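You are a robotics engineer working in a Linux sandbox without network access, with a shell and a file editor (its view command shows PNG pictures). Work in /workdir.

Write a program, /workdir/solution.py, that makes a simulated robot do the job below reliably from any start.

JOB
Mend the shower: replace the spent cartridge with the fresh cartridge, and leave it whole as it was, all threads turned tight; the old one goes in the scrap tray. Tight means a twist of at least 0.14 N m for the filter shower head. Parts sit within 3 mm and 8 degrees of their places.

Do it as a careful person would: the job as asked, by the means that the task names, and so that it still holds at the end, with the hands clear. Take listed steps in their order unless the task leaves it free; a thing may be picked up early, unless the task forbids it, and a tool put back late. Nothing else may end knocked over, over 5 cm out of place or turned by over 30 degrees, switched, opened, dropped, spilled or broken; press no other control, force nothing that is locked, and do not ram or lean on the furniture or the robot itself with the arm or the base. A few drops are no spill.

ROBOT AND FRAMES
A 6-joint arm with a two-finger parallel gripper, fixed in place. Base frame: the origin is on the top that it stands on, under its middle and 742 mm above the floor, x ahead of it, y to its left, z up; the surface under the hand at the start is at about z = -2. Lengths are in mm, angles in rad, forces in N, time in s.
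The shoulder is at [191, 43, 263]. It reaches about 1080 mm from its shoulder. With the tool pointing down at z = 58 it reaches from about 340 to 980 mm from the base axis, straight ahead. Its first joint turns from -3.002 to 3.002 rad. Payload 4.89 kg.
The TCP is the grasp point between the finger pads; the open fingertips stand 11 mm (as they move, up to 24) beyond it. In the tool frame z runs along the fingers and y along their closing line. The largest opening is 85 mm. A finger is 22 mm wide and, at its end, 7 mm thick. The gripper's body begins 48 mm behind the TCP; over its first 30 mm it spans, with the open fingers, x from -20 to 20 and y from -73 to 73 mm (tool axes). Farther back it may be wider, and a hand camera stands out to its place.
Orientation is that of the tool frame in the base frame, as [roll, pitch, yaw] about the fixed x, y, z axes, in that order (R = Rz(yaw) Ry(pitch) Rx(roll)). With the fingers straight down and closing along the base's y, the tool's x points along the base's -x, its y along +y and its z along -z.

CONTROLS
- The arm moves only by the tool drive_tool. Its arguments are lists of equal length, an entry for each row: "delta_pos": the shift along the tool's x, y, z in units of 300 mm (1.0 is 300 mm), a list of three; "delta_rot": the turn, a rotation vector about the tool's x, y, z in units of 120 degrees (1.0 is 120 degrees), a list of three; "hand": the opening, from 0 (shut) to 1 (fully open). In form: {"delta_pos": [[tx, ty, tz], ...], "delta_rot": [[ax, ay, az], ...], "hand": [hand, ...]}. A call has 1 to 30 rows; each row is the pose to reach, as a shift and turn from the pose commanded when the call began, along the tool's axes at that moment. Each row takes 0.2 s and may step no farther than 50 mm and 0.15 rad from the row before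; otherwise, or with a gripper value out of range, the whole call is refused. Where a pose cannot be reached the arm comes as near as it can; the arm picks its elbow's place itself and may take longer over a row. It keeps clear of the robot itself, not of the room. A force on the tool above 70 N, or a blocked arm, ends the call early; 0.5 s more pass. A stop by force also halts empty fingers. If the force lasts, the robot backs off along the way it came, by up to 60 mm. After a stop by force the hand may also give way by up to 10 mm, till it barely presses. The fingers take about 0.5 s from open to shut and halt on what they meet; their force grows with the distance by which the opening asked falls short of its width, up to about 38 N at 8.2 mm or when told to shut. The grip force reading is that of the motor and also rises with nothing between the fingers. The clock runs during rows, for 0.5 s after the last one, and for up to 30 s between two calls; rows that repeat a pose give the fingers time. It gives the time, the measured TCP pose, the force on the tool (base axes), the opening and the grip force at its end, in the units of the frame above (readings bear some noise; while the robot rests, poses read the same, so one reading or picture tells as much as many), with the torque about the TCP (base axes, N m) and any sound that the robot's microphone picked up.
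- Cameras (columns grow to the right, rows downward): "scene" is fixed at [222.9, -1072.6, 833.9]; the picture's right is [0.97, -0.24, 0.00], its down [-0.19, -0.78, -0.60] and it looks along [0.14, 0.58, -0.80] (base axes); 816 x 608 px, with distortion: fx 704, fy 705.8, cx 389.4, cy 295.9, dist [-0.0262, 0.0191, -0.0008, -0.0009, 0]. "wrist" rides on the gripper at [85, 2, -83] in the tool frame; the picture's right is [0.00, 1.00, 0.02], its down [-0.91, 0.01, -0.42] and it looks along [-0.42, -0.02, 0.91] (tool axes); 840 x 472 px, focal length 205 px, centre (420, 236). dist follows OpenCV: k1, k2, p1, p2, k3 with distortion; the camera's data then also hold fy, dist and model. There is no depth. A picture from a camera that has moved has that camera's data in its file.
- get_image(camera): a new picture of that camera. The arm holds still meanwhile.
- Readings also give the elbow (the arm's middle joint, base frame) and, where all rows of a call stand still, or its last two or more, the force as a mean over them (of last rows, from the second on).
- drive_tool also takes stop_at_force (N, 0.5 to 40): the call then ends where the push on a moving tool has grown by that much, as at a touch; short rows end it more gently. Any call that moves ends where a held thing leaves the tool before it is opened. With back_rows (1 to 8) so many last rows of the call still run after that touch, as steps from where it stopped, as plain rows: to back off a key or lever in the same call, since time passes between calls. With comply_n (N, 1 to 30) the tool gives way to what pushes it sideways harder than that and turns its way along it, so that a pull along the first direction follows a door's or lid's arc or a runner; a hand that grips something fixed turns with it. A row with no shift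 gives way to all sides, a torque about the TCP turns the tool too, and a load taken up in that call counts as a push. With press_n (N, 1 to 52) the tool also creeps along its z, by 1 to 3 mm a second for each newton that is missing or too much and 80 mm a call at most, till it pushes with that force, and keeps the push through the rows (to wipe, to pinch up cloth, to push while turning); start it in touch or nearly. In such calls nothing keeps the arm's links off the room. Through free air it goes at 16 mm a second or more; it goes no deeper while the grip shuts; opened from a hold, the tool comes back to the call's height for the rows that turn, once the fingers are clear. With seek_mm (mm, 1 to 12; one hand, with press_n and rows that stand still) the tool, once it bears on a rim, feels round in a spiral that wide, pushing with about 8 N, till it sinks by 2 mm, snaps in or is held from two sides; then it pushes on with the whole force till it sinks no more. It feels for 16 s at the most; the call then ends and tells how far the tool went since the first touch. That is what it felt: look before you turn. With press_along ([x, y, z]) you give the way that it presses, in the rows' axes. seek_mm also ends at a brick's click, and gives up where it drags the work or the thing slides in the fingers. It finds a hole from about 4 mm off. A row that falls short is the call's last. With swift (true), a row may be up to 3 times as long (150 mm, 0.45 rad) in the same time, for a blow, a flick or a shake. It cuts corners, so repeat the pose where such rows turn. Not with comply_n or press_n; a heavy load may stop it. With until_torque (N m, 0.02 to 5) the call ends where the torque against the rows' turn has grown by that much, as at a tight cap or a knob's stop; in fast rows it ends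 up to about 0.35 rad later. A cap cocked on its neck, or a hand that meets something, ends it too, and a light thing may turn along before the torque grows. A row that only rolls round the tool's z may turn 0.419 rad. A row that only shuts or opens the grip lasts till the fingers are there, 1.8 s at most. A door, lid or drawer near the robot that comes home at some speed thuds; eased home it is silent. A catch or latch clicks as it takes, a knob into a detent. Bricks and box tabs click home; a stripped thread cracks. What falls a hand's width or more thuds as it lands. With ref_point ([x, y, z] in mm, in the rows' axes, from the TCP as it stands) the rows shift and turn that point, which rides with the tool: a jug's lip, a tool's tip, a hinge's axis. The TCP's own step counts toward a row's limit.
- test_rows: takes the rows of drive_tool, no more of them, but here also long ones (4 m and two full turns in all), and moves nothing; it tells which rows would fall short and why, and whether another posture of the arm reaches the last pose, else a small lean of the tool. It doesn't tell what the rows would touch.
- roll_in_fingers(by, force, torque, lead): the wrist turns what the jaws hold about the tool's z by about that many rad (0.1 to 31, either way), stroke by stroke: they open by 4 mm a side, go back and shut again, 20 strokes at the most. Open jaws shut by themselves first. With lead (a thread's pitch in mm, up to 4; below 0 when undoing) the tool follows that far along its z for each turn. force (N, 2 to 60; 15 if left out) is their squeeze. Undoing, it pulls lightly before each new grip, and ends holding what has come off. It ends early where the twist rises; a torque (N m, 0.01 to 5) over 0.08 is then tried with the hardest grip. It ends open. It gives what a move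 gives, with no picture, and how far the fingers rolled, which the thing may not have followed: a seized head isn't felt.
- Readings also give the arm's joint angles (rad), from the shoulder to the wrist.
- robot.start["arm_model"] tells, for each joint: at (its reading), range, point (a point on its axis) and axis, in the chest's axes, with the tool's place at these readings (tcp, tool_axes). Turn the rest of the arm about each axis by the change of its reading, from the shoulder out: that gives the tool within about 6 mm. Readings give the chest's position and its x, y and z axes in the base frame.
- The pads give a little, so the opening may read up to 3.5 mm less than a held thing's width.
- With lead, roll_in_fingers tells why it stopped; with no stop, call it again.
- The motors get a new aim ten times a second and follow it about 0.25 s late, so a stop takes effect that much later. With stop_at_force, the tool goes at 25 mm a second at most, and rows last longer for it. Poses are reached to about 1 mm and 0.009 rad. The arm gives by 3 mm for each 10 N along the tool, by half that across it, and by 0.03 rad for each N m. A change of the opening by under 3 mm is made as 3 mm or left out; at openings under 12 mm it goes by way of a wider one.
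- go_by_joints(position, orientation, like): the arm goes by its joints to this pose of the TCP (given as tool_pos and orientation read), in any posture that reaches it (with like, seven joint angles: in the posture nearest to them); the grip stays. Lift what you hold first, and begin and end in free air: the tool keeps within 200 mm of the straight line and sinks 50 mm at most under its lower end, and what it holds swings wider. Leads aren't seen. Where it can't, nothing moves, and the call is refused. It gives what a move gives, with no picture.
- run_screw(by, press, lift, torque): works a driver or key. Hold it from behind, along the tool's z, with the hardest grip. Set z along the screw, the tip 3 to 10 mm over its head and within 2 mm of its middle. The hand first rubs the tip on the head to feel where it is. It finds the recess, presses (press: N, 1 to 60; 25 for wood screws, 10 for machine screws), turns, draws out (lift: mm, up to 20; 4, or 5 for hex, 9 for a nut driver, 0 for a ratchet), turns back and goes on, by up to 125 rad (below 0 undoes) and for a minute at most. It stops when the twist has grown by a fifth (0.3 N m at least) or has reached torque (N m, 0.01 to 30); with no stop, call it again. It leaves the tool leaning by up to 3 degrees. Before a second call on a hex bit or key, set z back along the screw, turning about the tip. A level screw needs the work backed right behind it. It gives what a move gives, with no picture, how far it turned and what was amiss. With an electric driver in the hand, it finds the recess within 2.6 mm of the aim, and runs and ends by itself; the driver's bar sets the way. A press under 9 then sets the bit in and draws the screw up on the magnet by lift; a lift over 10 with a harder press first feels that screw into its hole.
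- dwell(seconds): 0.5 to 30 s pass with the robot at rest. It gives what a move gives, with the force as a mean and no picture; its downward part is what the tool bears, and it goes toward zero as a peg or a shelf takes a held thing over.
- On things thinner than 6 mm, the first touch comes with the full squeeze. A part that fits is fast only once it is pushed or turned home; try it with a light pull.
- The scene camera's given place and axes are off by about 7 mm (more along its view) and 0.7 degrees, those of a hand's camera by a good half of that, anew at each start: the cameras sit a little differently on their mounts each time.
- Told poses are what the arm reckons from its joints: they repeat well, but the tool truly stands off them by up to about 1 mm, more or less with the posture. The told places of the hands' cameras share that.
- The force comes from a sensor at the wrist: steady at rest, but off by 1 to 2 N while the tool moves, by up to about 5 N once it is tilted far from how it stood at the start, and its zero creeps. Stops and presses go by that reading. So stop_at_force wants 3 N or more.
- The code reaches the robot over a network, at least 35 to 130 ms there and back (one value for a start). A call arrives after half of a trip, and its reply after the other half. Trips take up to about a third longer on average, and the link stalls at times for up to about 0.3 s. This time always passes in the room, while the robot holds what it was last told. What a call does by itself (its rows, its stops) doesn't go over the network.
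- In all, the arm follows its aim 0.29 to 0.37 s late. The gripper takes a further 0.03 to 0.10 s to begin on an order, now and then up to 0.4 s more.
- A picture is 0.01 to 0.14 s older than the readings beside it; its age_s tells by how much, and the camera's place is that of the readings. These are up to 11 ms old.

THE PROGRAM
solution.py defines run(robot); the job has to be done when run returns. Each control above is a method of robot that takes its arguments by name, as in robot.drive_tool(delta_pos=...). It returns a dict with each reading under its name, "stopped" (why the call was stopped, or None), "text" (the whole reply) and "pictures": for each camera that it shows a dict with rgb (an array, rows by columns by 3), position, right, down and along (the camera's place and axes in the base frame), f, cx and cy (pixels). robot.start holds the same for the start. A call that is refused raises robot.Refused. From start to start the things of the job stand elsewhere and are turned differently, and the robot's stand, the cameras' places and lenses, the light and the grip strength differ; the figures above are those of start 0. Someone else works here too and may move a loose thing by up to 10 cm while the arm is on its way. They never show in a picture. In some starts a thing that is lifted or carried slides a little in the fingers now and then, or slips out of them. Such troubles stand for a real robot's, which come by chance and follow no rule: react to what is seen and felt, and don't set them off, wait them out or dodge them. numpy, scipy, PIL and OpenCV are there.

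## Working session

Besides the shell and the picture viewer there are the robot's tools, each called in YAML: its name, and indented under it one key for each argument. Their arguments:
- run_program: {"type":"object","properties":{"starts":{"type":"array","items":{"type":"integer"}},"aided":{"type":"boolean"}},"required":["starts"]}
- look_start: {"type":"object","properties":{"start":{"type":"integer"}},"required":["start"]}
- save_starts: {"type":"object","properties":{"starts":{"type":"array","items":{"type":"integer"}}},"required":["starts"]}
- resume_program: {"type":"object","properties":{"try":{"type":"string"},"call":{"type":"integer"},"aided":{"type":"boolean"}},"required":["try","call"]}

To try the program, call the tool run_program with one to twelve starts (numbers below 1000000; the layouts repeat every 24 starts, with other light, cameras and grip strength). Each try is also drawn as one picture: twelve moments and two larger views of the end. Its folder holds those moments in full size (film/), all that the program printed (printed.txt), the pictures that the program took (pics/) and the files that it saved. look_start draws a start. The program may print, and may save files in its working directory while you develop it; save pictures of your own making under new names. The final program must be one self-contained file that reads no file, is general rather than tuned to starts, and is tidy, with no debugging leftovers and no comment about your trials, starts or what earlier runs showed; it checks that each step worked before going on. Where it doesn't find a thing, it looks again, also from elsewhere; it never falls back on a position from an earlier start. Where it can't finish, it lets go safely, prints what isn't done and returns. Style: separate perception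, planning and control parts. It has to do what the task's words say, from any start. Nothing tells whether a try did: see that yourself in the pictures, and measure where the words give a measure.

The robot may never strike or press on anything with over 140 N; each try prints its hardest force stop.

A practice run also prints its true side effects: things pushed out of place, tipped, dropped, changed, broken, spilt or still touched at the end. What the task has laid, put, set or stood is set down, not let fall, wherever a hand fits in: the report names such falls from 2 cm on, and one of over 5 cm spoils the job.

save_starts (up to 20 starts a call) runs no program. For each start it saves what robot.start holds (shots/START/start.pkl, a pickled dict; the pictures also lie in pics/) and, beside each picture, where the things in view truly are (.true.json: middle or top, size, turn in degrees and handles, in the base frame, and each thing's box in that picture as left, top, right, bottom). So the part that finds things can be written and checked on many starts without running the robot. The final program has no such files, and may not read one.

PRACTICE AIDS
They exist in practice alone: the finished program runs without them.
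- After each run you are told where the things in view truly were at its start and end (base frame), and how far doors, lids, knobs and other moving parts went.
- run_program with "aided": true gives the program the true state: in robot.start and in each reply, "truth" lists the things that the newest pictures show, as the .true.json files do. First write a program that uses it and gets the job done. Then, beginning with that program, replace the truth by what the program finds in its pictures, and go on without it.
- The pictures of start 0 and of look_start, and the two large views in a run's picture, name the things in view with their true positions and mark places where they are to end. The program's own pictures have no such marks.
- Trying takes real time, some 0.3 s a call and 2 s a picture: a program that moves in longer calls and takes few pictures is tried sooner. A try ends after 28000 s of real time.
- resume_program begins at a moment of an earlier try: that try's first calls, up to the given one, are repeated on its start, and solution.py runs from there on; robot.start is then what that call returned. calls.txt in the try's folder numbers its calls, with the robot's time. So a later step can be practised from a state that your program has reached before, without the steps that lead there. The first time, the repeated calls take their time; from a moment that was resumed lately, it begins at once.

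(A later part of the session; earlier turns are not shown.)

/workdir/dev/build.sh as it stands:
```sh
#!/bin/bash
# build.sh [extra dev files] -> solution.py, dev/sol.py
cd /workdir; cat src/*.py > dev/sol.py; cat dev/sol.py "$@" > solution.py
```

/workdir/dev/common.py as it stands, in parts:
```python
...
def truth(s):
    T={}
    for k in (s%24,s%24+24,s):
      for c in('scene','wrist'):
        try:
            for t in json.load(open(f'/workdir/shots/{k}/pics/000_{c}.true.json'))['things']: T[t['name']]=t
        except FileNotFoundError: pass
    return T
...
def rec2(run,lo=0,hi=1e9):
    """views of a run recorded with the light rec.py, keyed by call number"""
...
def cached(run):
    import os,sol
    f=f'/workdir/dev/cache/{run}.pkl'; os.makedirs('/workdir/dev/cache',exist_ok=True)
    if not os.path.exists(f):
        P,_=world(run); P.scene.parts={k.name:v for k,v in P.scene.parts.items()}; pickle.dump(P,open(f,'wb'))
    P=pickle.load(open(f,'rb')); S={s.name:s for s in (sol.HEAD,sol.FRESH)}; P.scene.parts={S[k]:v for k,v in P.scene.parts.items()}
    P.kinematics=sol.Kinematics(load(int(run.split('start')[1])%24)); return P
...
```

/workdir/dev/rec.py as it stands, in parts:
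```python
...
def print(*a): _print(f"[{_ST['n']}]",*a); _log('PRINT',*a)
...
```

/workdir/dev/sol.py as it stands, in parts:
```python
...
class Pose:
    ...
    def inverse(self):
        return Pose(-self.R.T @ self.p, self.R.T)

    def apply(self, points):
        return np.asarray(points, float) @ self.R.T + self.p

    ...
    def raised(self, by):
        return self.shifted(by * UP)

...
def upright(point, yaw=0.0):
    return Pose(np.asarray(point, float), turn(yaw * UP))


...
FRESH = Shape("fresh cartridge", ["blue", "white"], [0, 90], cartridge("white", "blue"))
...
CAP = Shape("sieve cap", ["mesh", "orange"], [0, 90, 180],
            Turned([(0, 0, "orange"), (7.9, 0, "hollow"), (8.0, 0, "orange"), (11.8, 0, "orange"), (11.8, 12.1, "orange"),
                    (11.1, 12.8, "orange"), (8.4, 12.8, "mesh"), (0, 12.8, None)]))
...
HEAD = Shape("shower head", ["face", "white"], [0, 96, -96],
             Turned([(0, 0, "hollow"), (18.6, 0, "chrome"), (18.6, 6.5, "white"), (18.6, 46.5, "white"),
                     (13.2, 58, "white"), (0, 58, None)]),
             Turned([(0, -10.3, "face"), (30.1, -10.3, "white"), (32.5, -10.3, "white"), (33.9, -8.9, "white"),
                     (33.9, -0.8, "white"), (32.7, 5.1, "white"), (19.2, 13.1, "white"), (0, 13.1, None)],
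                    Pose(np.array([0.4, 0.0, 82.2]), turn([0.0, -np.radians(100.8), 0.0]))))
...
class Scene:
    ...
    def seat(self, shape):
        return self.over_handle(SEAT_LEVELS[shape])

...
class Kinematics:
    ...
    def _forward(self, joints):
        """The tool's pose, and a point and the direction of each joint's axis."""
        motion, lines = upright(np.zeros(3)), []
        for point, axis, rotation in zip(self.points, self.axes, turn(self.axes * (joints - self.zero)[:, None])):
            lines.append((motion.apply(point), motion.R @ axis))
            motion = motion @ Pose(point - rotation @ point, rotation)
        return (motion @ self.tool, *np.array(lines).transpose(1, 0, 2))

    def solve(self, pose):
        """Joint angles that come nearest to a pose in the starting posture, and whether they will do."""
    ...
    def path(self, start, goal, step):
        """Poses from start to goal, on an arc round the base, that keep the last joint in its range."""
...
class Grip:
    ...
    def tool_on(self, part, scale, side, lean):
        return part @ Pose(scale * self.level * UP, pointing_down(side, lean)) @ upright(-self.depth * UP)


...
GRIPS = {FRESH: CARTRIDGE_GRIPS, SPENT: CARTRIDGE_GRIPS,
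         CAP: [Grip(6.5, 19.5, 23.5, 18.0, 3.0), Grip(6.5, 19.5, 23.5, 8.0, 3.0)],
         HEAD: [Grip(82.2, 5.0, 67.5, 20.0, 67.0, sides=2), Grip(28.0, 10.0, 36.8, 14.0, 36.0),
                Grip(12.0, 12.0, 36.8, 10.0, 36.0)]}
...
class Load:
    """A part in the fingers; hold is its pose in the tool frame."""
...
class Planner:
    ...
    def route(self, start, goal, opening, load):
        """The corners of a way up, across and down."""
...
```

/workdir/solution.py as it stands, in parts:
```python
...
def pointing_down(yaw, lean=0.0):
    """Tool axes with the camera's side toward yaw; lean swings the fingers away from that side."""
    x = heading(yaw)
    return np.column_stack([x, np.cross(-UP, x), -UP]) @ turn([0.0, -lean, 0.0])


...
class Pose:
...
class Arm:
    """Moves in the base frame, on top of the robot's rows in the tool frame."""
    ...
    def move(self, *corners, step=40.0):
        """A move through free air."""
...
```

run_program:
  starts: [25,36,46,39,64,66,67,68,69,71,72,83]
  aided: true

```text
start 25: the program ran to its end; ended at 788 s after 409 calls; force stops 0; side effects: none; picture: runs/031_start25/film.png
truly, at the start (base frame, mm): clamped shower handle middle [286.0, -462.0, 55.0], turned -72.0 degrees; fresh cartridge middle [312.0, -246.0, 44.0], turned -10.0 degrees; filter shower head middle [286.0, -462.0, 164.0], turned 120.0 degrees; scrap tray top [207.0, -790.0, 3.0], turned 134.0 degrees; shower kit board middle [270.0, -545.0, 10.0], turned -93.0 degrees; shower filter leaflet middle [549.0, -573.0, 124.0], turned -93.0 degrees
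truly, at the end (base frame, mm): clamped shower handle middle [286.0, -461.0, 55.0], turned -72.0 degrees; filter shower head middle [286.0, -461.0, 163.0], turned -74.0 degrees; spent cartridge middle [207.0, -789.0, 15.0], turned 44.0 degrees; scrap tray top [207.0, -790.0, 3.0], turned 134.0 degrees; shower kit board middle [270.0, -545.0, 10.0], turned -93.0 degrees; shower filter leaflet middle [549.0, -573.0, 124.0], turned -93.0 degrees
[180] Trying again: injected drop in scrap_spent_cartridge.
[237] Trying again: injected drop in insert_fresh_cartridge.
[408] The shower is mended.

start 36: the program ran to its end; ended at 841 s after 450 calls; force stops 0; side effects: none; picture: runs/031_start36/film.png
truly, at the start (base frame, mm): clamped shower handle middle [332.0, -405.0, 51.0], turned -80.0 degrees; fresh cartridge middle [411.0, -182.0, 40.0], turned 47.0 degrees; filter shower head middle [332.0, -405.0, 152.0], turned -80.0 degrees; scrap tray top [456.0, -699.0, 2.0], turned 32.0 degrees; shower kit board middle [420.0, -463.0, 8.0], turned -77.0 degrees
truly, at the end (base frame, mm): clamped shower handle middle [333.0, -405.0, 51.0], turned -80.0 degrees; filter shower head middle [333.0, -405.0, 152.0], turned -84.0 degrees; spent cartridge middle [442.0, -692.0, 13.0], turned -73.0 degrees; scrap tray top [456.0, -699.0, 2.0], turned 32.0 degrees; shower kit board middle [420.0, -464.0, 8.0], turned -77.0 degrees
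[245] Trying again: injected drop in insert_fresh_cartridge.
[334] Trying again: injected drop in screw_head_on.
[449] The shower is mended.

start 46: the program ran to its end; ended at 787 s after 414 calls; force stops 0; side effects: none; picture: runs/031_start46/film.png
truly, at the start (base frame, mm): clamped shower handle middle [314.0, -452.0, 56.0], turned -95.0 degrees; fresh cartridge middle [295.0, -327.0, 45.0], turned 77.0 degrees; filter shower head middle [314.0, -452.0, 159.0], turned -95.0 degrees; scrap tray top [338.0, -674.0, 5.0], turned 8.0 degrees; shower kit board middle [339.0, -444.0, 12.0], turned -83.0 degrees; shower filter leaflet middle [635.0, -449.0, 126.0], turned -84.0 degrees
truly, at the end (base frame, mm): clamped shower handle middle [313.0, -453.0, 56.0], turned -95.0 degrees; sieve cap middle [234.0, -431.0, 7.0], turned 99.0 degrees; filter shower head middle [313.0, -453.0, 159.0], turned -98.0 degrees; spent cartridge middle [334.0, -668.0, 17.0], turned -82.0 degrees; scrap tray top [339.0, -691.0, 5.0], turned 2.0 degrees; shower kit board middle [339.0, -444.0, 12.0], turned -83.0 degrees; shower filter leaflet middle [635.0, -449.0, 126.0], turned -84.0 degrees; scrap tray middle [339.0, -691.0, 16.0], turned 2.0 degrees
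[189] Trying again: injected drop in insert_fresh_cartridge.
[305] Trying again: injected drop in screw_head_on.
[413] The shower is mended.

start 39: the program ran to its end; ended at 773 s after 369 calls; force stops 0; side effects: none; picture: runs/031_start39/film.png
truly, at the start (base frame, mm): clamped shower handle middle [342.0, -354.0, 59.0], turned -147.0 degrees; fresh cartridge middle [358.0, -233.0, 47.0], turned -150.0 degrees; filter shower head middle [342.0, -354.0, 170.0], turned 161.0 degrees; scrap tray top [423.0, -706.0, 6.0], turned -129.0 degrees; shower filter leaflet middle [670.0, -409.0, 127.0], turned -80.0 degrees; shower kit board middle [376.0, -466.0, 13.0], turned -78.0 degrees
truly, at the end (base frame, mm): clamped shower handle middle [342.0, -354.0, 59.0], turned -148.0 degrees; filter shower head middle [342.0, -354.0, 167.0], turned -153.0 degrees; spent cartridge middle [424.0, -704.0, 18.0], turned -38.0 degrees; scrap tray top [423.0, -706.0, 6.0], turned -129.0 degrees; shower kit board middle [377.0, -466.0, 13.0], turned -78.0 degrees; shower filter leaflet middle [670.0, -409.0, 127.0], turned -80.0 degrees
truly, parts that move: sun milk flip cap turns from 0 (shut) to 150 (open) degrees: -0 at the start, -0 to -0 on the way, -0 at the end
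[152] Trying again: injected drop in scrap_spent_cartridge.
[276] Trying again: injected drop in screw_head_on.
[368] The shower is mended.

start 64: the program ran to its end; ended at 724 s after 348 calls; force stops 0; side effects: none; picture: runs/031_start64/film.png
truly, at the start (base frame, mm): clamped shower handle middle [257.0, -548.0, 56.0], turned -128.0 degrees; fresh cartridge middle [325.0, -258.0, 45.0], turned -105.0 degrees; filter shower head middle [257.0, -548.0, 164.0], turned -79.0 degrees; scrap tray top [248.0, -763.0, 4.0], turned -100.0 degrees; shower filter leaflet middle [575.0, -539.0, 125.0], turned -88.0 degrees; shower kit board middle [290.0, -515.0, 11.0], turned -88.0 degrees
truly, at the end (base frame, mm): clamped shower handle middle [257.0, -548.0, 56.0], turned -128.0 degrees; filter shower head middle [257.0, -548.0, 164.0], turned -131.0 degrees; spent cartridge middle [244.0, -760.0, 16.0], turned 154.0 degrees; scrap tray top [248.0, -765.0, 4.0], turned -100.0 degrees; shower kit board middle [290.0, -515.0, 11.0], turned -88.0 degrees; scrap tray middle [248.0, -765.0, 14.0], turned -100.0 degrees; shower filter leaflet middle [575.0, -539.0, 125.0], turned -88.0 degrees
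[157] Trying again: injected drop in scrap_spent_cartridge.
[213] Trying again: injected drop in insert_fresh_cartridge.
[347] The shower is mended.

start 66: the program ran to its end; ended at 897 s after 454 calls; force stops 0; side effects: none; picture: runs/031_start66/film.png
truly, at the start (base frame, mm): clamped shower handle middle [899.0, 129.0, -52.0], turned 141.0 degrees; fresh cartridge middle [965.0, -94.0, -63.0], turned -48.0 degrees; filter shower head middle [899.0, 129.0, 53.0], turned -25.0 degrees; scrap tray top [941.0, 399.0, -102.0], turned 101.0 degrees
truly, at the end (base frame, mm): clamped shower handle middle [899.0, 129.0, -52.0], turned 141.0 degrees; filter shower head middle [899.0, 129.0, 51.0], turned 143.0 degrees; spent cartridge middle [942.0, 398.0, -91.0], turned -3.0 degrees; scrap tray top [942.0, 399.0, -102.0], turned 101.0 degrees; shower kit board middle [933.0, 175.0, -96.0], turned 101.0 degrees; shower filter leaflet middle [640.0, 124.0, 18.0], turned 98.0 degrees; scrap tray middle [942.0, 399.0, -91.0], turned 101.0 degrees
[156] Trying again: injected drop in put_cap_aside.
[208] Trying again: injected drop in insert_fresh_cartridge.
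[253] Trying again: the fingers met something on their way round the fresh cartridge.
[267] Trying again: the fingers met something on their way round the fresh cartridge.
[453] The shower is mended.

start 67: the program ran to its end; ended at 1826 s after 849 calls; force stops 0; side effects: none; picture: runs/031_start67/film.png
truly, at the start (base frame, mm): clamped shower handle middle [224.0, -464.0, 61.0], turned -123.0 degrees; fresh cartridge middle [280.0, -315.0, 50.0], turned -139.0 degrees; filter shower head middle [224.0, -464.0, 166.0], turned -123.0 degrees; scrap tray top [161.0, -788.0, 9.0], turned 121.0 degrees; scrap tray middle [161.0, -788.0, 19.0], turned 121.0 degrees
truly, at the end (base frame, mm): clamped shower handle middle [225.0, -466.0, 61.0], turned -125.0 degrees; filter shower head middle [225.0, -466.0, 166.0], turned -117.0 degrees; spent cartridge middle [150.0, -771.0, 21.0], turned 107.0 degrees; scrap tray top [162.0, -784.0, 9.0], turned 123.0 degrees; shower kit board middle [229.0, -565.0, 16.0], turned -97.0 degrees; shower filter leaflet middle [501.0, -633.0, 130.0], turned -98.0 degrees
[122] Trying again: injected drop in put_head_aside.
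[198] Trying again: injected drop in insert_fresh_cartridge.
[232] Trying again: no bare spot is seen for the fresh cartridge.
[403] Trying again: the head's thread did not take.
[445] Trying again: the head's thread did not take.
[479] HANDLE MOVED
[489] HANDLE MOVED
[489] Trying again: the handle is not seen in the clamp.
[492] HANDLE MOVED
[502] HANDLE MOVED
[502] Trying again: the handle is not seen in the clamp.
[536] Trying again: the head's thread did not take.
[661] REDO
[775] REDO
[848] The shower is mended.

start 68: the program ran to its end; ended at 731 s after 384 calls; force stops 0; side effects: none; picture: runs/031_start68/film.png
truly, at the start (base frame, mm): clamped shower handle middle [329.0, -371.0, 61.0], turned -65.0 degrees; fresh cartridge middle [355.0, -140.0, 50.0], turned 176.0 degrees; filter shower head middle [329.0, -371.0, 164.0], turned 8.0 degrees; scrap tray top [411.0, -697.0, 11.0], turned -5.0 degrees; shower filter leaflet middle [677.0, -381.0, 132.0], turned -77.0 degrees; shower kit board middle [399.0, -457.0, 17.0], turned -77.0 degrees
truly, at the end (base frame, mm): clamped shower handle middle [329.0, -371.0, 61.0], turned -65.0 degrees; filter shower head middle [329.0, -371.0, 164.0], turned -65.0 degrees; spent cartridge middle [411.0, -672.0, 22.0], turned -81.0 degrees; scrap tray top [411.0, -697.0, 11.0], turned -5.0 degrees; shower kit board middle [399.0, -457.0, 17.0], turned -77.0 degrees; shower filter leaflet middle [677.0, -381.0, 132.0], turned -77.0 degrees
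[154] Trying again: injected drop in put_head_aside.
[383] The shower is mended.

start 69: the program ran to its end; ended at 1240 s after 566 calls; force stops 0; side effects: sh head was dropped, not set down; picture: runs/031_start69/film.png
truly, at the start (base frame, mm): clamped shower handle middle [880.0, 146.0, -48.0], turned 112.0 degrees; fresh cartridge middle [955.0, -52.0, -59.0], turned 59.0 degrees; filter shower head middle [880.0, 146.0, 56.0], turned 112.0 degrees; scrap tray top [877.0, 404.0, -99.0], turned 138.0 degrees
truly, at the end (base frame, mm): clamped shower handle middle [880.0, 146.0, -48.0], turned 112.0 degrees; filter shower head middle [880.0, 146.0, 56.0], turned 109.0 degrees; spent cartridge middle [868.0, 391.0, -88.0], turned 33.0 degrees; scrap tray top [877.0, 404.0, -99.0], turned 138.0 degrees; shower kit board middle [916.0, 165.0, -92.0], turned 104.0 degrees; shower filter leaflet middle [638.0, 129.0, 22.0], turned 103.0 degrees; scrap tray middle [877.0, 404.0, -87.0], turned 138.0 degrees
[175] Trying again: injected drop in put_head_aside.
[323] Trying again: a move was cut short (stopped in row 5: the held thing left the tool; the commanded pose is now the measured one).
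[379] Trying again: a move was cut short (stopped in row 3: the arm was blocked (forearm on something outside); the commanded pose is now the measured one).
[424] Trying again: the shower head is no longer where it was.
[440] Trying again: a move was cut short (stopped in row 10: the held thing left the tool; the commanded pose is now the measured one).
[565] The shower is mended.

start 71: the program ran to its end; ended at 1060 s after 488 calls; force stops 0; side effects: none; picture: runs/031_start71/film.png
truly, at the start (base frame, mm): clamped shower handle middle [405.0, -424.0, 62.0], turned -62.0 degrees; fresh cartridge middle [343.0, -275.0, 51.0], turned -21.0 degrees; filter shower head middle [405.0, -424.0, 171.0], turned -62.0 degrees; scrap tray top [460.0, -715.0, 9.0], turned 126.0 degrees; shower kit board middle [417.0, -485.0, 16.0], turned -78.0 degrees; shower filter leaflet middle [682.0, -401.0, 130.0], turned -79.0 degrees
truly, at the end (base frame, mm): clamped shower handle middle [405.0, -424.0, 62.0], turned -61.0 degrees; filter shower head middle [405.0, -424.0, 171.0], turned -65.0 degrees; spent cartridge middle [459.0, -715.0, 21.0], turned -144.0 degrees; scrap tray top [461.0, -718.0, 9.0], turned 125.0 degrees; shower kit board middle [417.0, -485.0, 16.0], turned -78.0 degrees; shower filter leaflet middle [682.0, -401.0, 130.0], turned -79.0 degrees
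[155] Trying again: injected drop in put_head_aside.
[208] Trying again: injected drop in scrap_spent_cartridge.
[401] HANDLE MOVED
[487] The shower is mended.

start 72: the program ran to its end; ended at 694 s after 352 calls; force stops 0; side effects: none; picture: runs/031_start72/film.png
truly, at the start (base frame, mm): clamped shower handle middle [453.0, -541.0, 60.0], turned -90.0 degrees; fresh cartridge middle [377.0, -238.0, 49.0], turned 118.0 degrees; filter shower head middle [453.0, -541.0, 165.0], turned 108.0 degrees; scrap tray top [406.0, -730.0, 10.0], turned -121.0 degrees; shower filter leaflet middle [665.0, -455.0, 131.0], turned -79.0 degrees; shower kit board middle [383.0, -488.0, 16.0], turned -81.0 degrees
truly, at the end (base frame, mm): clamped shower handle middle [453.0, -542.0, 60.0], turned -90.0 degrees; filter shower head middle [453.0, -542.0, 164.0], turned -91.0 degrees; spent cartridge middle [400.0, -734.0, 21.0], turned -61.0 degrees; scrap tray top [406.0, -730.0, 10.0], turned -121.0 degrees; shower filter leaflet middle [665.0, -455.0, 131.0], turned -79.0 degrees; shower kit board middle [383.0, -488.0, 16.0], turned -81.0 degrees; scrap tray middle [406.0, -730.0, 21.0], turned -121.0 degrees
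[115] Trying again: injected drop in put_head_aside.
[189] Trying again: injected drop in insert_fresh_cartridge.
[351] The shower is mended.

start 83: the program ran to its end; ended at 788 s after 389 calls; force stops 0; side effects: none; picture: runs/031_start83/film.png
truly, at the start (base frame, mm): clamped shower handle middle [891.0, -186.0, -51.0], turned 104.0 degrees; fresh cartridge middle [912.0, -406.0, -61.0], turned -157.0 degrees; filter shower head middle [891.0, -186.0, 53.0], turned 98.0 degrees; scrap tray top [971.0, 72.0, -100.0], turned 159.0 degrees; brown hand towel middle [327.0, -72.0, 1.0], its own corners [[472.0, 174.0, 2.0], [155.0, 151.0, 2.0], [186.0, -309.0, 2.0], [503.0, -287.0, 2.0]], 100% lying open
truly, at the end (base frame, mm): clamped shower handle middle [892.0, -186.0, -51.0], turned 103.0 degrees; filter shower head middle [892.0, -186.0, 50.0], turned 102.0 degrees; spent cartridge middle [957.0, 60.0, -89.0], turned -170.0 degrees; scrap tray top [972.0, 74.0, -100.0], turned 160.0 degrees; shower filter leaflet middle [674.0, -110.0, 21.0], turned 94.0 degrees; shower kit board middle [955.0, -145.0, -94.0], turned 93.0 degrees; scrap tray middle [972.0, 74.0, -90.0], turned 160.0 degrees
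[140] Trying again: injected drop in put_cap_aside.
[239] Trying again: injected drop in screw_head_on.
[388] The shower is mended.
```

```bash
cd /workdir; for s in 46 67 69; do echo == $s; sed -n '/DONE refit_cap/,$p' runs/031_start$s/trace.txt | sed 's/; the commanded pose is now the measured one//' | cut -c1-150 | head -42; done
```

```text
== 46
[291 543s] DONE refit_cap
[295 550s]   find shower head 2 [ 418.9 -540.5    0.2] moved [ 0.1  0.3 -0.1] tilt 0 sup 1.17 err [-0.1  0.5 -1.5] tilt 0/0 dyaw 0.3
[303 564s]  picked shower head op 67.7/67.6 grip 0 25.8 lean -0 [-1.2  0.  87.8] err [ 0.  -0.5 -1.5] tilt 0/0 dyaw 0.3
[305 568s]    extra {'heard': 'thud'}
[305 568s] PRINT Trying again: injected drop in screw_head_on.
[317 591s]   search shower head 4 1.26 err [-0.2 -0.3 -0.3] tilt 104/105 dyaw -164.4
[321 622s]   find shower head 2 [ 344.4 -496.9   40.3] moved [ 0.2  0.1 -0.4] tilt 104 sup 1.41 err [ 0.1 -0.2 -0.9] tilt 104/105 dyaw -165.9
[326 633s]  picked shower head op 67.7/67.6 grip 0 25.9 lean 65 [72.6  0.  43.3] err [ 0.8 -0.2 -0.8] tilt 104/105 dyaw -165.9
[330 642s]   SLID shower head [ 0.5 -0.   0.8] err [-0.6 -0.1 -0.9] tilt 0/1 dyaw 1.0 before err [-0.6 -0.1 -0.1] tilt 0/1 dyaw 0.3
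[332 648s]   lower shower head -0.1 [ 0.2 -0.1 -0.1] [-2.2, 0.1, -0.6] err [-0.4  0.1 -1. ] tilt 0/1 dyaw 0.9
[338 659s]   find shower head 2 [ 340.9 -317.8    0.4] moved [ 1.6 -0.9 -0.4] tilt 0 sup 1.07 err [-0.1 -0.8 -1.3] tilt 0/0 dyaw 0.0
[344 671s]  picked shower head op 67.7/67.6 grip 0 25.8 lean -0 [-0.8  0.  87.5] err [ 0.8 -1.1 -1.3] tilt 0/0 dyaw 0.0
[352 688s]   lower shower head -1.6 [ 0.9  0.1 -1.6] [-0.2, -0.3, 1.8] err [ 0.1 -0.3 -0.8] tilt 0/0 dyaw -0.3
[413 783s]   find shower head 2 [ 313.8 -453.1   99.8] moved [-0.3 -0.5 -0.8] tilt 0 sup 1.19 err [ 0.6  0.1 -0.9] tilt 0/0 dyaw 0.1
[413 783s] ASKEW -2.9
[413 783s] DONE screw_head_on 2.0:0.02 3.1:0.01 3.1:0.01 3.1:0.02 3.2:0.03 1.0:0.03 1.7:-0.17! -0.02 0.16 0.16 0.17 0.17 0.16 0.17 0.18 0.2 0.19 0.2 0
[413 783s] PRINT The shower is mended.
[415 786s] real 1094 cpu 108
[415 786s] END yaw off -3.0
== 67
[317 659s] DONE refit_cap
[321 666s]   find shower head 2 [ 148.7 -564.4   27.1] moved [0.1 0.1 1.9] tilt 93 sup 1.37 err [1.1 0.7 1. ] tilt 93/93 dyaw 131.2
[330 684s]  picked shower head op 37.7/37.6 grip 1 36.1 lean 38 [14.2  0.  35.7] err [0.3 1.7 1. ] tilt 93/93 dyaw 131.2
[334 692s]   SLID shower head [ 0.8  0.  -2.1] err [0.2 0.3 0.2] tilt 4/5 dyaw 6.2 before err [-1.4  1.8 -0.9] tilt 0/5 dyaw 5.9
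[337 700s]   lower shower head -1.3 [ 0.5 -0.4 -1.3] [0.6, -0.4, 1.8] err [ 0.4  0.1 -0. ] tilt 0/1 dyaw 5.9
[344 713s]   search shower head 2 1.39 err [0.1 0.1 1.9] tilt 92/93 dyaw -158.6
[344 713s]   find shower head 2 [ 191.7 -607.7   27.5] moved [  8.7 -10.1  20.7] tilt 92 sup 1.39 err [0.1 0.1 1.9] tilt 92/93 dyaw -158.6
[348 734s]   find shower head 2 [ 192.1 -607.5   26.6] moved [ 0.4  0.2 -0.8] tilt 92 sup 1.38 err [0.4 0.1 1.5] tilt 92/93 dyaw -123.8
[353 744s]  picked shower head op 68.7/69.0 grip 0 37.7 lean 46 [57.7  0.  65.7] err [0.4 0.  1.5] tilt 92/93 dyaw -123.8
[360 760s]   lower shower head -1.1 [-0.3  0.2 -1.1] [0.7, -2.2, -1.2] err [-0.1 -1.3  0.1] tilt 0/1 dyaw -0.7
[366 772s]   find shower head 2 [ 183.4 -597.3    5.3] moved [ 0.5  0.3 -1.5] tilt 0 sup 1.04 err [ 0.4 -0.3 -0.2] tilt 0/0 dyaw 0.2
[371 783s]  picked shower head op 68.7/69.0 grip 0 37.0 lean -0 [-0.4  0.  88.9] err [ 0.8 -0.6 -0.2] tilt 0/0 dyaw 0.2
[377 797s]   lower shower head 31.6 [-0.2  0.1 31.6] [0.2, 0.2, 1.1] err [-0.3  1.6 -0.4] tilt 0/4 dyaw 3.0
[380 819s]    extra {'the tool went since the first touch': [-1.7, -0.1, -0.6]}
[383 839s] STOP stopped in row 2: it sank and bears again, or is held from two sides [224.4, -461.3, 205.4] [0.1, 0.4, 0.6] 68.7
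[383 839s]    extra {'the tool went since the first touch': [1.3, 2.9, -31.7]}
[390 855s]   lower shower head -1.3 [ 0.2 -0.2 -1.3] [-0.1, 0.0, 0.7] err [ 1.3  0.1 -1. ] tilt 0/4 dyaw 2.4
[403 886s] PRINT Trying again: the head's thread did not take.
[408 895s]   find shower head 2 [ 178.7 -600.     5.4] moved [-4.2 -2.4 -1.3] tilt 0 sup 1.18 err [ 0.7  0.  -0.1] tilt 0/0 dyaw 0.5
[413 905s]  picked shower head op 68.7/69.0 grip 0 37.7 lean 0 [ 0.4  0.  89.2] err [ 1.1 -0.6 -0.1] tilt 0/0 dyaw 0.5
[421 923s]   lower shower head None [-0.2  1.1 -7.1] [1.8, 0.6, 1.5] err [-16.4  -3.1   4.9] tilt 1/40 dyaw 0.8
[424 932s] STOP stopped in row 2: it sank and bears again, or is held from two sides [226.8, -463.6, 185.8] [1.1, -0.2, 1.3] 68.7
[424 932s]    extra {'the tool went since the first touch': [2.0, 1.0, -8.6]}
[427 954s]    extra {'the tool went since the first touch': [-4.3, 4.9, -3.7]}
[434 970s]   lower shower head -3.5 [ 0.2  0.  -3.5] [0.6, -0.3, -0.3] err [-17.9 -18.7  -1.3] tilt 0/63 dyaw 1.0
[445 994s] PRINT Trying again: the head's thread did not take.
[450 1002s]   search shower head 2 1.41 err [ 1.8 -0.   0.6] tilt 100/100 dyaw -165.6
[450 1002s]   find shower head 2 [ 243.9 -549.5   38.5] moved [60.9 48.2 31.7] tilt 100 sup 1.40 err [ 1.8 -0.   0.6] tilt 100/100 dyaw -165.6
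[455 1026s]  picked shower head op 68.7/69.0 grip 0 37.4 lean 47 [59.3 -0.  64.2] err [0.7 0.1 0.6] tilt 100/100 dyaw -165.7
[462 1041s]   lower shower head -1.2 [ 0.1 -0.1 -1.2] [0.4, -1.1, 1.6] err [0.2 0.3 0. ] tilt 0/1 dyaw 4.4
[468 1053s]   find shower head 2 [ 183.9 -598.9    4.8] moved [ 0.9 -1.3 -1.9] tilt 0 sup 1.02 err [ 0.9  0.1 -0.7] tilt 0/0 dyaw 0.7
[476 1068s]  picked shower head op 68.7/69.0 grip 0 37.7 lean 0 [ 0.1  0.  90. ] err [ 0.2 -0.6 -0.7] tilt 0/0 dyaw 0.7
[479 1074s] PRINT HANDLE MOVED
[489 1103s] PRINT HANDLE MOVED
[489 1103s] PRINT Trying again: the handle is not seen in the clamp.
[492 1108s]   SLID shower head [25.4 -1.5  8.7] err [-4.6 -0.6 -4.9] tilt 17/30 dyaw 4.5 before err [-12.9  -2.8   6.2] tilt 0/30 dyaw 0.4
[492 1108s] PRINT HANDLE MOVED
[502 1137s] PRINT HANDLE MOVED
[502 1137s] PRINT Trying again: the handle is not seen in the clamp.
[508 1148s]   lower shower head 28.8 [ 0.3 -0.2 28.8] [-0.2, 0.8, 1.9] err [-6.3  1.1 -5.2] tilt 0/16 dyaw 7.0
[511 1170s]    extra {'the tool went since the first touch': [-0.1, 0.2, -0.1]}
[514 1192s]    extra {'the tool went since the first touch': [-2.5, 0.2, -0.8]}
== 69
[287 540s] DONE refit_cap
[291 548s]   find shower head 2 [848.2 228.9 -82.7] moved [ 0.7  0.4 -1.7] tilt 92 sup 1.36 err [ 0.4 -0.4  0.3] tilt 92/93 dyaw 152.1
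[297 561s]  picked shower head op 36.0/37.1 grip 1 43.5 lean 46 [14.3  0.  34.8] err [ 0.3 -1.4  0.9] tilt 92/93 dyaw 153.0
[301 570s]   SLID shower head [-1.9  0.1  0.2] err [-1.6 -2.7  0.6] tilt 3/1 dyaw 0.1 before err [-1.1 -0.8 -0.5] tilt 0/1 dyaw -0.1
[303 576s]   lower shower head 0.1 [ 0.1 -0.   0.1] [1.5, -0.9, -1.4] err [-0.9 -2.3  0.5] tilt 0/4 dyaw -0.0
[310 590s]   search shower head 2 1.04 err [-1.1 -0.3  2.2] tilt 83/85 dyaw 56.4
[310 590s]   find shower head 2 [911.6   3.7 -84.9] moved [12.7 -2.3 16.4] tilt 83 sup 1.03 err [-1.1 -0.3  2.2] tilt 83/85 dyaw 56.4
[314 608s]   find shower head 2 [912.    3.6 -84.1] moved [ 0.4 -0.   0.8] tilt 84 sup 1.08 err [-0.8 -0.2  1.8] tilt 84/85 dyaw 61.0
[321 621s]  picked shower head op 36.0/37.1 grip 1 44.0 lean 65 [25.   0.  22.4] err [-0.5 -0.3  1.9] tilt 84/85 dyaw 60.7
[323 629s] STOP stopped in row 5: the held thing left the tool [925.7, 32.1, 93.3] [-0.2, -0.4, 0.4] 0.0
[323 629s] PRINT Trying again: a move was cut short (stopped in row 5: the held thing left the tool).
[335 655s]   search shower head 4 1.35 err [-0.6 -0.6  1.7] tilt 93/93 dyaw 140.9
[339 684s]   find shower head 2 [878.1 -23.4 -82.3] moved [-0.1 -0.5 -1.9] tilt 92 sup 1.30 err [-0.9 -0.9  0.7] tilt 92/93 dyaw 118.0
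[345 696s]  picked shower head op 36.0/37.1 grip 1 43.9 lean 56 [20.3  0.  30.1] err [-0.2 -0.3  0.9] tilt 92/93 dyaw 117.4
[349 712s]   SLID shower head [-0.1 -0.1 -1.1] err [0.1 0.3 3.1] tilt 92/96 dyaw 98.4 before err [0.6 0.7 4.1] tilt 90/96 dyaw 91.3
[349 712s]   NOT BARE
[351 721s]   SLID shower head [ 0.6  0.  -1.9] err [ 0.3 -0.6  2.4] tilt 94/97 dyaw 108.2 before err [ 0.3 -0.2  4.9] tilt 90/97 dyaw 92.1
[351 721s]   NOT BARE
[353 730s]   NOT BARE
[357 745s]   lower shower head 0.6 [ 0.5 -0.1  0.6] [0.7, -0.8, -1.1] err [0.1 0.2 2.6] tilt 89/92 dyaw 88.5
[364 758s]   find shower head 2 [917.7  46.1 -81.8] moved [ 3.5 -0.8  0.8] tilt 91 sup 1.18 err [-0.6  0.7  2.1] tilt 91/93 dyaw 92.1
[370 770s]  picked shower head op 36.0/37.1 grip 1 43.2 lean 56 [21.4 -0.  29.7] err [0.5 1.  2.3] tilt 91/93 dyaw 93.5
[373 780s]   SLID shower head [-1.6 -0.   0.2] err [-0.6 -0.2  3.2] tilt 88/92 dyaw 86.4 before err [-0.3  0.9  2. ] tilt 90/92 dyaw 90.2
[373 780s]   NOT BARE
[377 792s]    extra {'the forearm leant on something, up to 28 N': ''}
[378 793s]    extra {'the forearm leant on something, up to 57 N': '', 'hardest press of base, trunk or arm so far': '57 N'}
[379 794s] STOP stopped in row 3: the arm was blocked (forearm on something outside) [923.3, -158.4, -55.1] [2.5, -0.9, -2.1] 36.0
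[379 794s]    extra {'the forearm leant on something, up to 73 N': '', 'hardest press of base, trunk or arm so far': '69 N', 'stops so far': 1}
[379 794s] PRINT Trying again: a move was cut short (stopped in row 3: the arm was blocked (forearm on something outside)).
[380 796s]    extra {'the forearm leant on something, up to 12 N': '', 'hardest press of base, trunk or arm so far': '69 N', 'stops so far': 1}
[381 798s]    extra {'the forearm leant on something, up to 15 N': '', 'hardest press of base, trunk or arm so far': '69 N', 'stops so far': 1}
[382 803s]    extra {'hardest press of base, trunk or arm so far': '69 N', 'stops so far': 1}
[383 803s]   SLID shower head [-1.  -0.1 -0.1] err [-3.5 -2.2  0.8] tilt 1/4 dyaw 14.3 before err [-3.  -1.9  0. ] tilt 0/4 dyaw 14.3
[384 806s]    extra {'the forearm leant on something, up to 13 N': '', 'hardest press of base, trunk or arm so far': '69 N', 'stops so far': 1}
[385 809s]    extra {'the forearm leant on something, up to 52 N': '', 'hardest press of base, trunk or arm so far': '69 N', 'stops so far': 1}
[385 809s]   lower shower head 3.6 [4.5 0.6 3.6] [2.3, -1.2, -2.8] err [-3.2 -2.3  1. ] tilt 1/4 dyaw 14.2
[386 810s]    extra {'the forearm leant on something, up to 8 N': '', 'hardest press of base, trunk or arm so far': '69 N', 'stops so far': 1}
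[387 813s]    extra {'hardest press of base, trunk or arm so far': '69 N', 'stops so far': 1}
[388 815s]    extra {'hardest press of base, trunk or arm so far': '69 N', 'stops so far': 1}
[389 819s]    extra {'hardest press of base, trunk or arm so far': '69 N', 'stops so far': 1}
[391 823s]    extra {'hardest press of base, trunk or arm so far': '69 N', 'stops so far': 1}
[392 823s]   search shower head 2 1.30 err [-0.1 -0.5  0.9] tilt 92/93 dyaw 107.9
```

```bash
cd /workdir && dev/build.sh && cat > dev/t69.py <<'E'
from common import *
from sol import *
P=cached('031_start69'); b=P.bench; k=P.kinematics
v=[v for v in rec2('031_start69',380,384).values()][0]
j,ok=k.solve(v.tool); ch=k._forward(j)[1]; print(v.tool.p,v.tool.axis,j,b.level); print(ch[2:]); print(b.leaflet.inverse().apply(ch[2:]))
n=int(v.file.split('/')[-1].split('_')[0]); print(v.file)
ims=[cv2.resize(cv2.imread('/workdir/runs/031_start69/pics/000_scene.png'),(470,350))]
V=rec2('031_start67',414,495)
for n,v in V.items():
    if 'carry' in v.tag: print(n,{k[:8]:(t['centre'],t['tilt']) for k,t in v.truth.items() if 'head' in k}); ims.append(cv2.resize(v.rgb[60:472,250:590,::-1],(270,350)))
cv2.imwrite('/workdir/dev/a.png',np.hstack(ims[:3]))
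E
python dev/t69.py; sed -n '/^\[392 /,$p' runs/031_start69/trace.txt | grep -v "hardest" | cut -c1-130 | head -20
```

```text
[ 920.4 -160.    44. ] [ 0.7   0.41 -0.59] [-0.54  1.16  1.28  3.02  0.79 -0.82] -101.51148654711824
[[ 398.08 -194.25  432.41]
 [ 614.88 -324.15  132.77]
 [ 680.17 -215.13  132.77]
 [ 821.53 -217.59  128.27]]
[[-253.94  433.    533.93]
 [-431.74  253.39  234.29]
 [-341.41  164.01  234.28]
 [-377.48   27.3   229.78]]
/workdir/runs/031_start69/pics/429_wrist.png
415 {'filter s': ([237.0, -462.0, 225.0], 32)}
431 {'filter s': ([201.0, -580.0, 177.0], 61)}
458 {'filter s': ([182.0, -597.0, 178.0], 1)}
478 {'filter s': ([238.0, -462.0, 225.0], 30)}
491 {'filter s': ([237.0, -462.0, 225.0], 30)}
[392 823s]   search shower head 2 1.30 err [-0.1 -0.5  0.9] tilt 92/93 dyaw 107.9
[392 823s]   find shower head 2 [ 858.8 -179.3  -82. ] moved [-72.1 -25.3  19.2] tilt 92 sup 1.30 err [-0.1 -0.5  0.9] tilt 92/93 
[396 840s]   find shower head 2 [ 858.7 -179.   -82.8] moved [-0.1  0.3 -0.8] tilt 92 sup 1.32 err [-0.1 -0.3  0.2] tilt 92/93 dya
[402 853s]  picked shower head op 36.0/37.1 grip 1 43.4 lean 65 [23.2  0.  26.1] err [ 0.3 -0.7  0.3] tilt 92/92 dyaw 108.8
[406 867s]   SLID shower head [ 0.7 -0.2 -1.3] err [0.1 0.6 0.9] tilt 94/95 dyaw 104.5 before err [0.2 0.4 2.6] tilt 90/95 dyaw 92
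[406 867s]   NOT BARE
[408 878s]   SLID shower head [ 0.5  0.  -2.1] err [0.3 0.6 1.3] tilt 94/96 dyaw 107.6 before err [0.5 0.7 3.9] tilt 90/96 dyaw 90
[408 878s]   NOT BARE
[410 884s]   SLID shower head [ 0.4  0.  -1.5] err [0.5 1.  2.3] tilt 93/95 dyaw 102.0 before err [0.5 0.9 4.2] tilt 90/95 dyaw 89
[410 884s]   NOT BARE
[414 895s]   lower shower head 0.0 [0.4 0.6 0. ] [-0.1, -0.3, 0.2] err [0.4 0.7 1.5] tilt 90/92 dyaw 89.8
[421 908s]   find shower head 2 [914.6  46.3 -82.2] moved [ 0.4 -0.5  0.4] tilt 92 sup 1.07 err [-3.7  1.4  0.6] tilt 92/93 dyaw 1
[424 914s] PRINT Trying again: the shower head is no longer where it was.
[430 926s]   find shower head 2 [917.6  45.6 -82.8] moved [ 3.  -0.7 -0.6] tilt 92 sup 1.29 err [-1.9  1.   0.4] tilt 92/93 dyaw 9
[437 941s]  picked shower head op 66.4/68.1 grip 0 43.6 lean 37 [40.3  0.  77.5] err [ 1.4 -0.9  1.4] tilt 92/93 dyaw 96.2
[440 950s] STOP stopped in row 10: the held thing left the tool; the commanded pose is now the measured one [903.0, -9.3, 146.3] [
[440 950s] PRINT Trying again: a move was cut short (stopped in row 10: the held thing left the tool; the commanded pose is now th
[452 976s]   search shower head 4 1.30 err [-0.6 -1.1  0.8] tilt 77/77 dyaw 63.0
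[456 1008s]   find shower head 2 [852.1  37.9 -77.9] moved [-0.   0.2 -0. ] tilt 77 sup 1.22 err [-0.5 -0.8  0.3] tilt 77/77 dyaw 
[463 1021s]  picked shower head op 37.1/37.1 grip 1 43.4 lean 56 [22.7  0.  28.8] err [-0.6 -0.8  0.3] tilt 77/77 dyaw 64.1
```

View /workdir/dev/a.png

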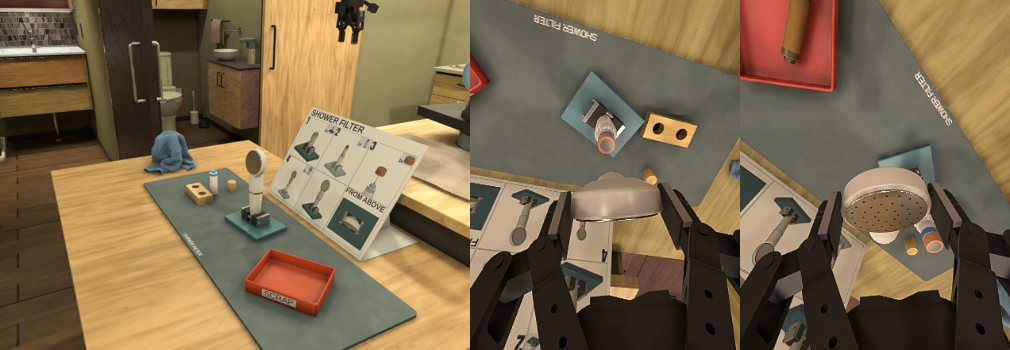

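```bash
cd /workdir && cat > dev/t67.py <<'E'
from common import *
from sol import *
P=cached('031_start67'); b=P.bench; k=P.kinematics; s=P.scene
V=rec2('031_start67',469,479)
for n,v in V.items(): print(n,v.tag[-30:],v.tool.p,k.solve(v.tool)[0])
a,c=V.values()
s.parts={CAP:s.seat(CAP),FRESH:s.seat(FRESH)}; g=GRIPS[HEAD][0]
l=Load(HEAD,g,g.tool_on(upright(np.zeros(3)),s.scale,0,0).inverse())
st=a.tool.raised(105-a.tool.p[2]); last=st
for c_ in P.route(st,c.tool,68,l):
    for p in k.path(last,c_,40)+[c_]: print(p.p.round(),round(np.degrees(p.yaw)),end='; ')
    last=c_
E
python dev/t67.py; sed -n 473,480p runs/031_start67/calls.txt; cat dev/e_thr0.py | head -30
```

```text
470 pick/reach_round/look [ 183.8 -598.3  157.9] [-1.59  0.46  1.79  2.25  1.57  2.4 ]
478 ndle/carry_over/look_from/look [ 225.4 -464.7  261.7] [-1.5   0.07  1.98  2.05  1.58  1.45]
[ 184. -598.  144.] -48; [ 184. -598.  183.] -48; [ 184. -598.  223.] -48; [ 184. -598.  262.] -48; [ 184. -598.  262.] -48; [ 191. -582.  262.] -41; [ 197. -565.  262.] -33; [ 203. -548.  262.] -26; [ 209. -532.  262.] -19; [ 214. -515.  262.] -11; [ 218. -498.  262.] -4; [ 222. -481.  262.] 4; [ 225. -465.  262.] 11; [ 225. -465.  262.] 11; [ 225. -465.  262.] 11; [ 225. -465.  262.] 11; 473 1065.1 s drive_tool
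474 1066.5 s drive_tool
475 1068.0 s drive_tool
476 1070.0 s drive_tool
477 1074.2 s drive_tool
478 1074.3 s get_image
479 1080.3 s drive_tool
480 1083.6 s drive_tool


def run(robot):
    a=Arm(robot); a.asked_opening=3.0; n0=Arm._note; L={}
    def note(s,r): n0(s,r); L['r']=r
    Arm._note=note; L['r']=robot.start
    def show(t):
        r=L['r']; h=[x for x in r.get('truth') or [] if 'head' in x['name']]
        print(t,r['tool_pos'],r['wrist_force'],r['wrist_torque'],r.get('heard',''),(r['stopped'] or '')[:20],h and (h[0]['centre'],h[0]['tilt'],h[0]['yaw']))
```

```bash
cd /workdir && cat > dev/e_sw.py <<'E'


def run(robot):
    a=Arm(robot); a.asked_opening=2.0; n0=Arm._note; L={}
    def note(s,r): n0(s,r); L['r']=r
    Arm._note=note; L['r']=robot.start
    def show(t):
        r=L['r']; h=[x for x in robot.get_image(camera='wrist').get('truth') or [] if 'head' in x['name']]
        print(t,r['tool_pos'],r['wrist_force'],r['opening'],r['gripper_force'],r.get('heard',''),(r['stopped'] or '')[:20],h and (h[0]['centre'],h[0]['tilt'],h[0]['yaw']))
    show('start')
    for z in (150,262):
        a.move(a.pose.raised(z-a.pose.p[2])); show('up')
    a.move(Pose(np.array([225.,-465,262]),pointing_down(np.radians(11)))); show('over')
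E
dev/build.sh dev/e_sw.py; grep -n "arm_model" runs/028_start25/solution.py | head -2
```

```text
1011:        model = start["arm_model"]
```

resume_program:
  try: "031_start67"
  call: 476
  aided: true

```text
start 67: the program ran to its end; ended at 1077 s after 7 calls; force stops 0; side effects: sh head is still touched; picture: runs/032_start67/film.png
truly, at the start (base frame, mm): clamped shower handle middle [224.0, -464.0, 61.0], turned -123.0 degrees; fresh cartridge middle [280.0, -315.0, 50.0], turned -139.0 degrees; filter shower head middle [224.0, -464.0, 166.0], turned -123.0 degrees; scrap tray top [161.0, -788.0, 9.0], turned 121.0 degrees; scrap tray middle [161.0, -788.0, 19.0], turned 121.0 degrees
truly, at the end (base frame, mm): clamped shower handle middle [224.0, -464.0, 61.0], turned -123.0 degrees; fresh cartridge middle [224.0, -464.0, 98.0], turned -73.0 degrees; sieve cap middle [223.0, -464.0, 142.0], turned -139.0 degrees; filter shower head middle [238.0, -462.0, 225.0], turned 100.0 degrees; spent cartridge middle [150.0, -771.0, 21.0], turned 107.0 degrees; scrap tray top [162.0, -784.0, 9.0], turned 123.0 degrees; shower kit board middle [230.0, -565.0, 16.0], turned -97.0 degrees; shower filter leaflet middle [501.0, -633.0, 130.0], turned -98.0 degrees; scrap tray middle [162.0, -784.0, 19.0], turned 123.0 degrees
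start [183.6, -598.5, 103.6] [0.5, 0.0, -0.6] 69.2 37.4   ([192.0, -608.0, 67.0], 30, 41.0)
up [184.6, -598.2, 150.3] [0.2, -0.4, -1.1] 69.2 36.7   ([193.0, -608.0, 114.0], 30, 41.0)
up [184.3, -598.3, 261.8] [-0.1, -0.3, -1.0] 69.2 37.3   ([193.0, -608.0, 225.0], 30, 41.0)
over [225.1, -464.8, 261.6] [0.2, -0.6, -0.5] 69.2 37.2   ([238.0, -462.0, 225.0], 30, 100.0)
```

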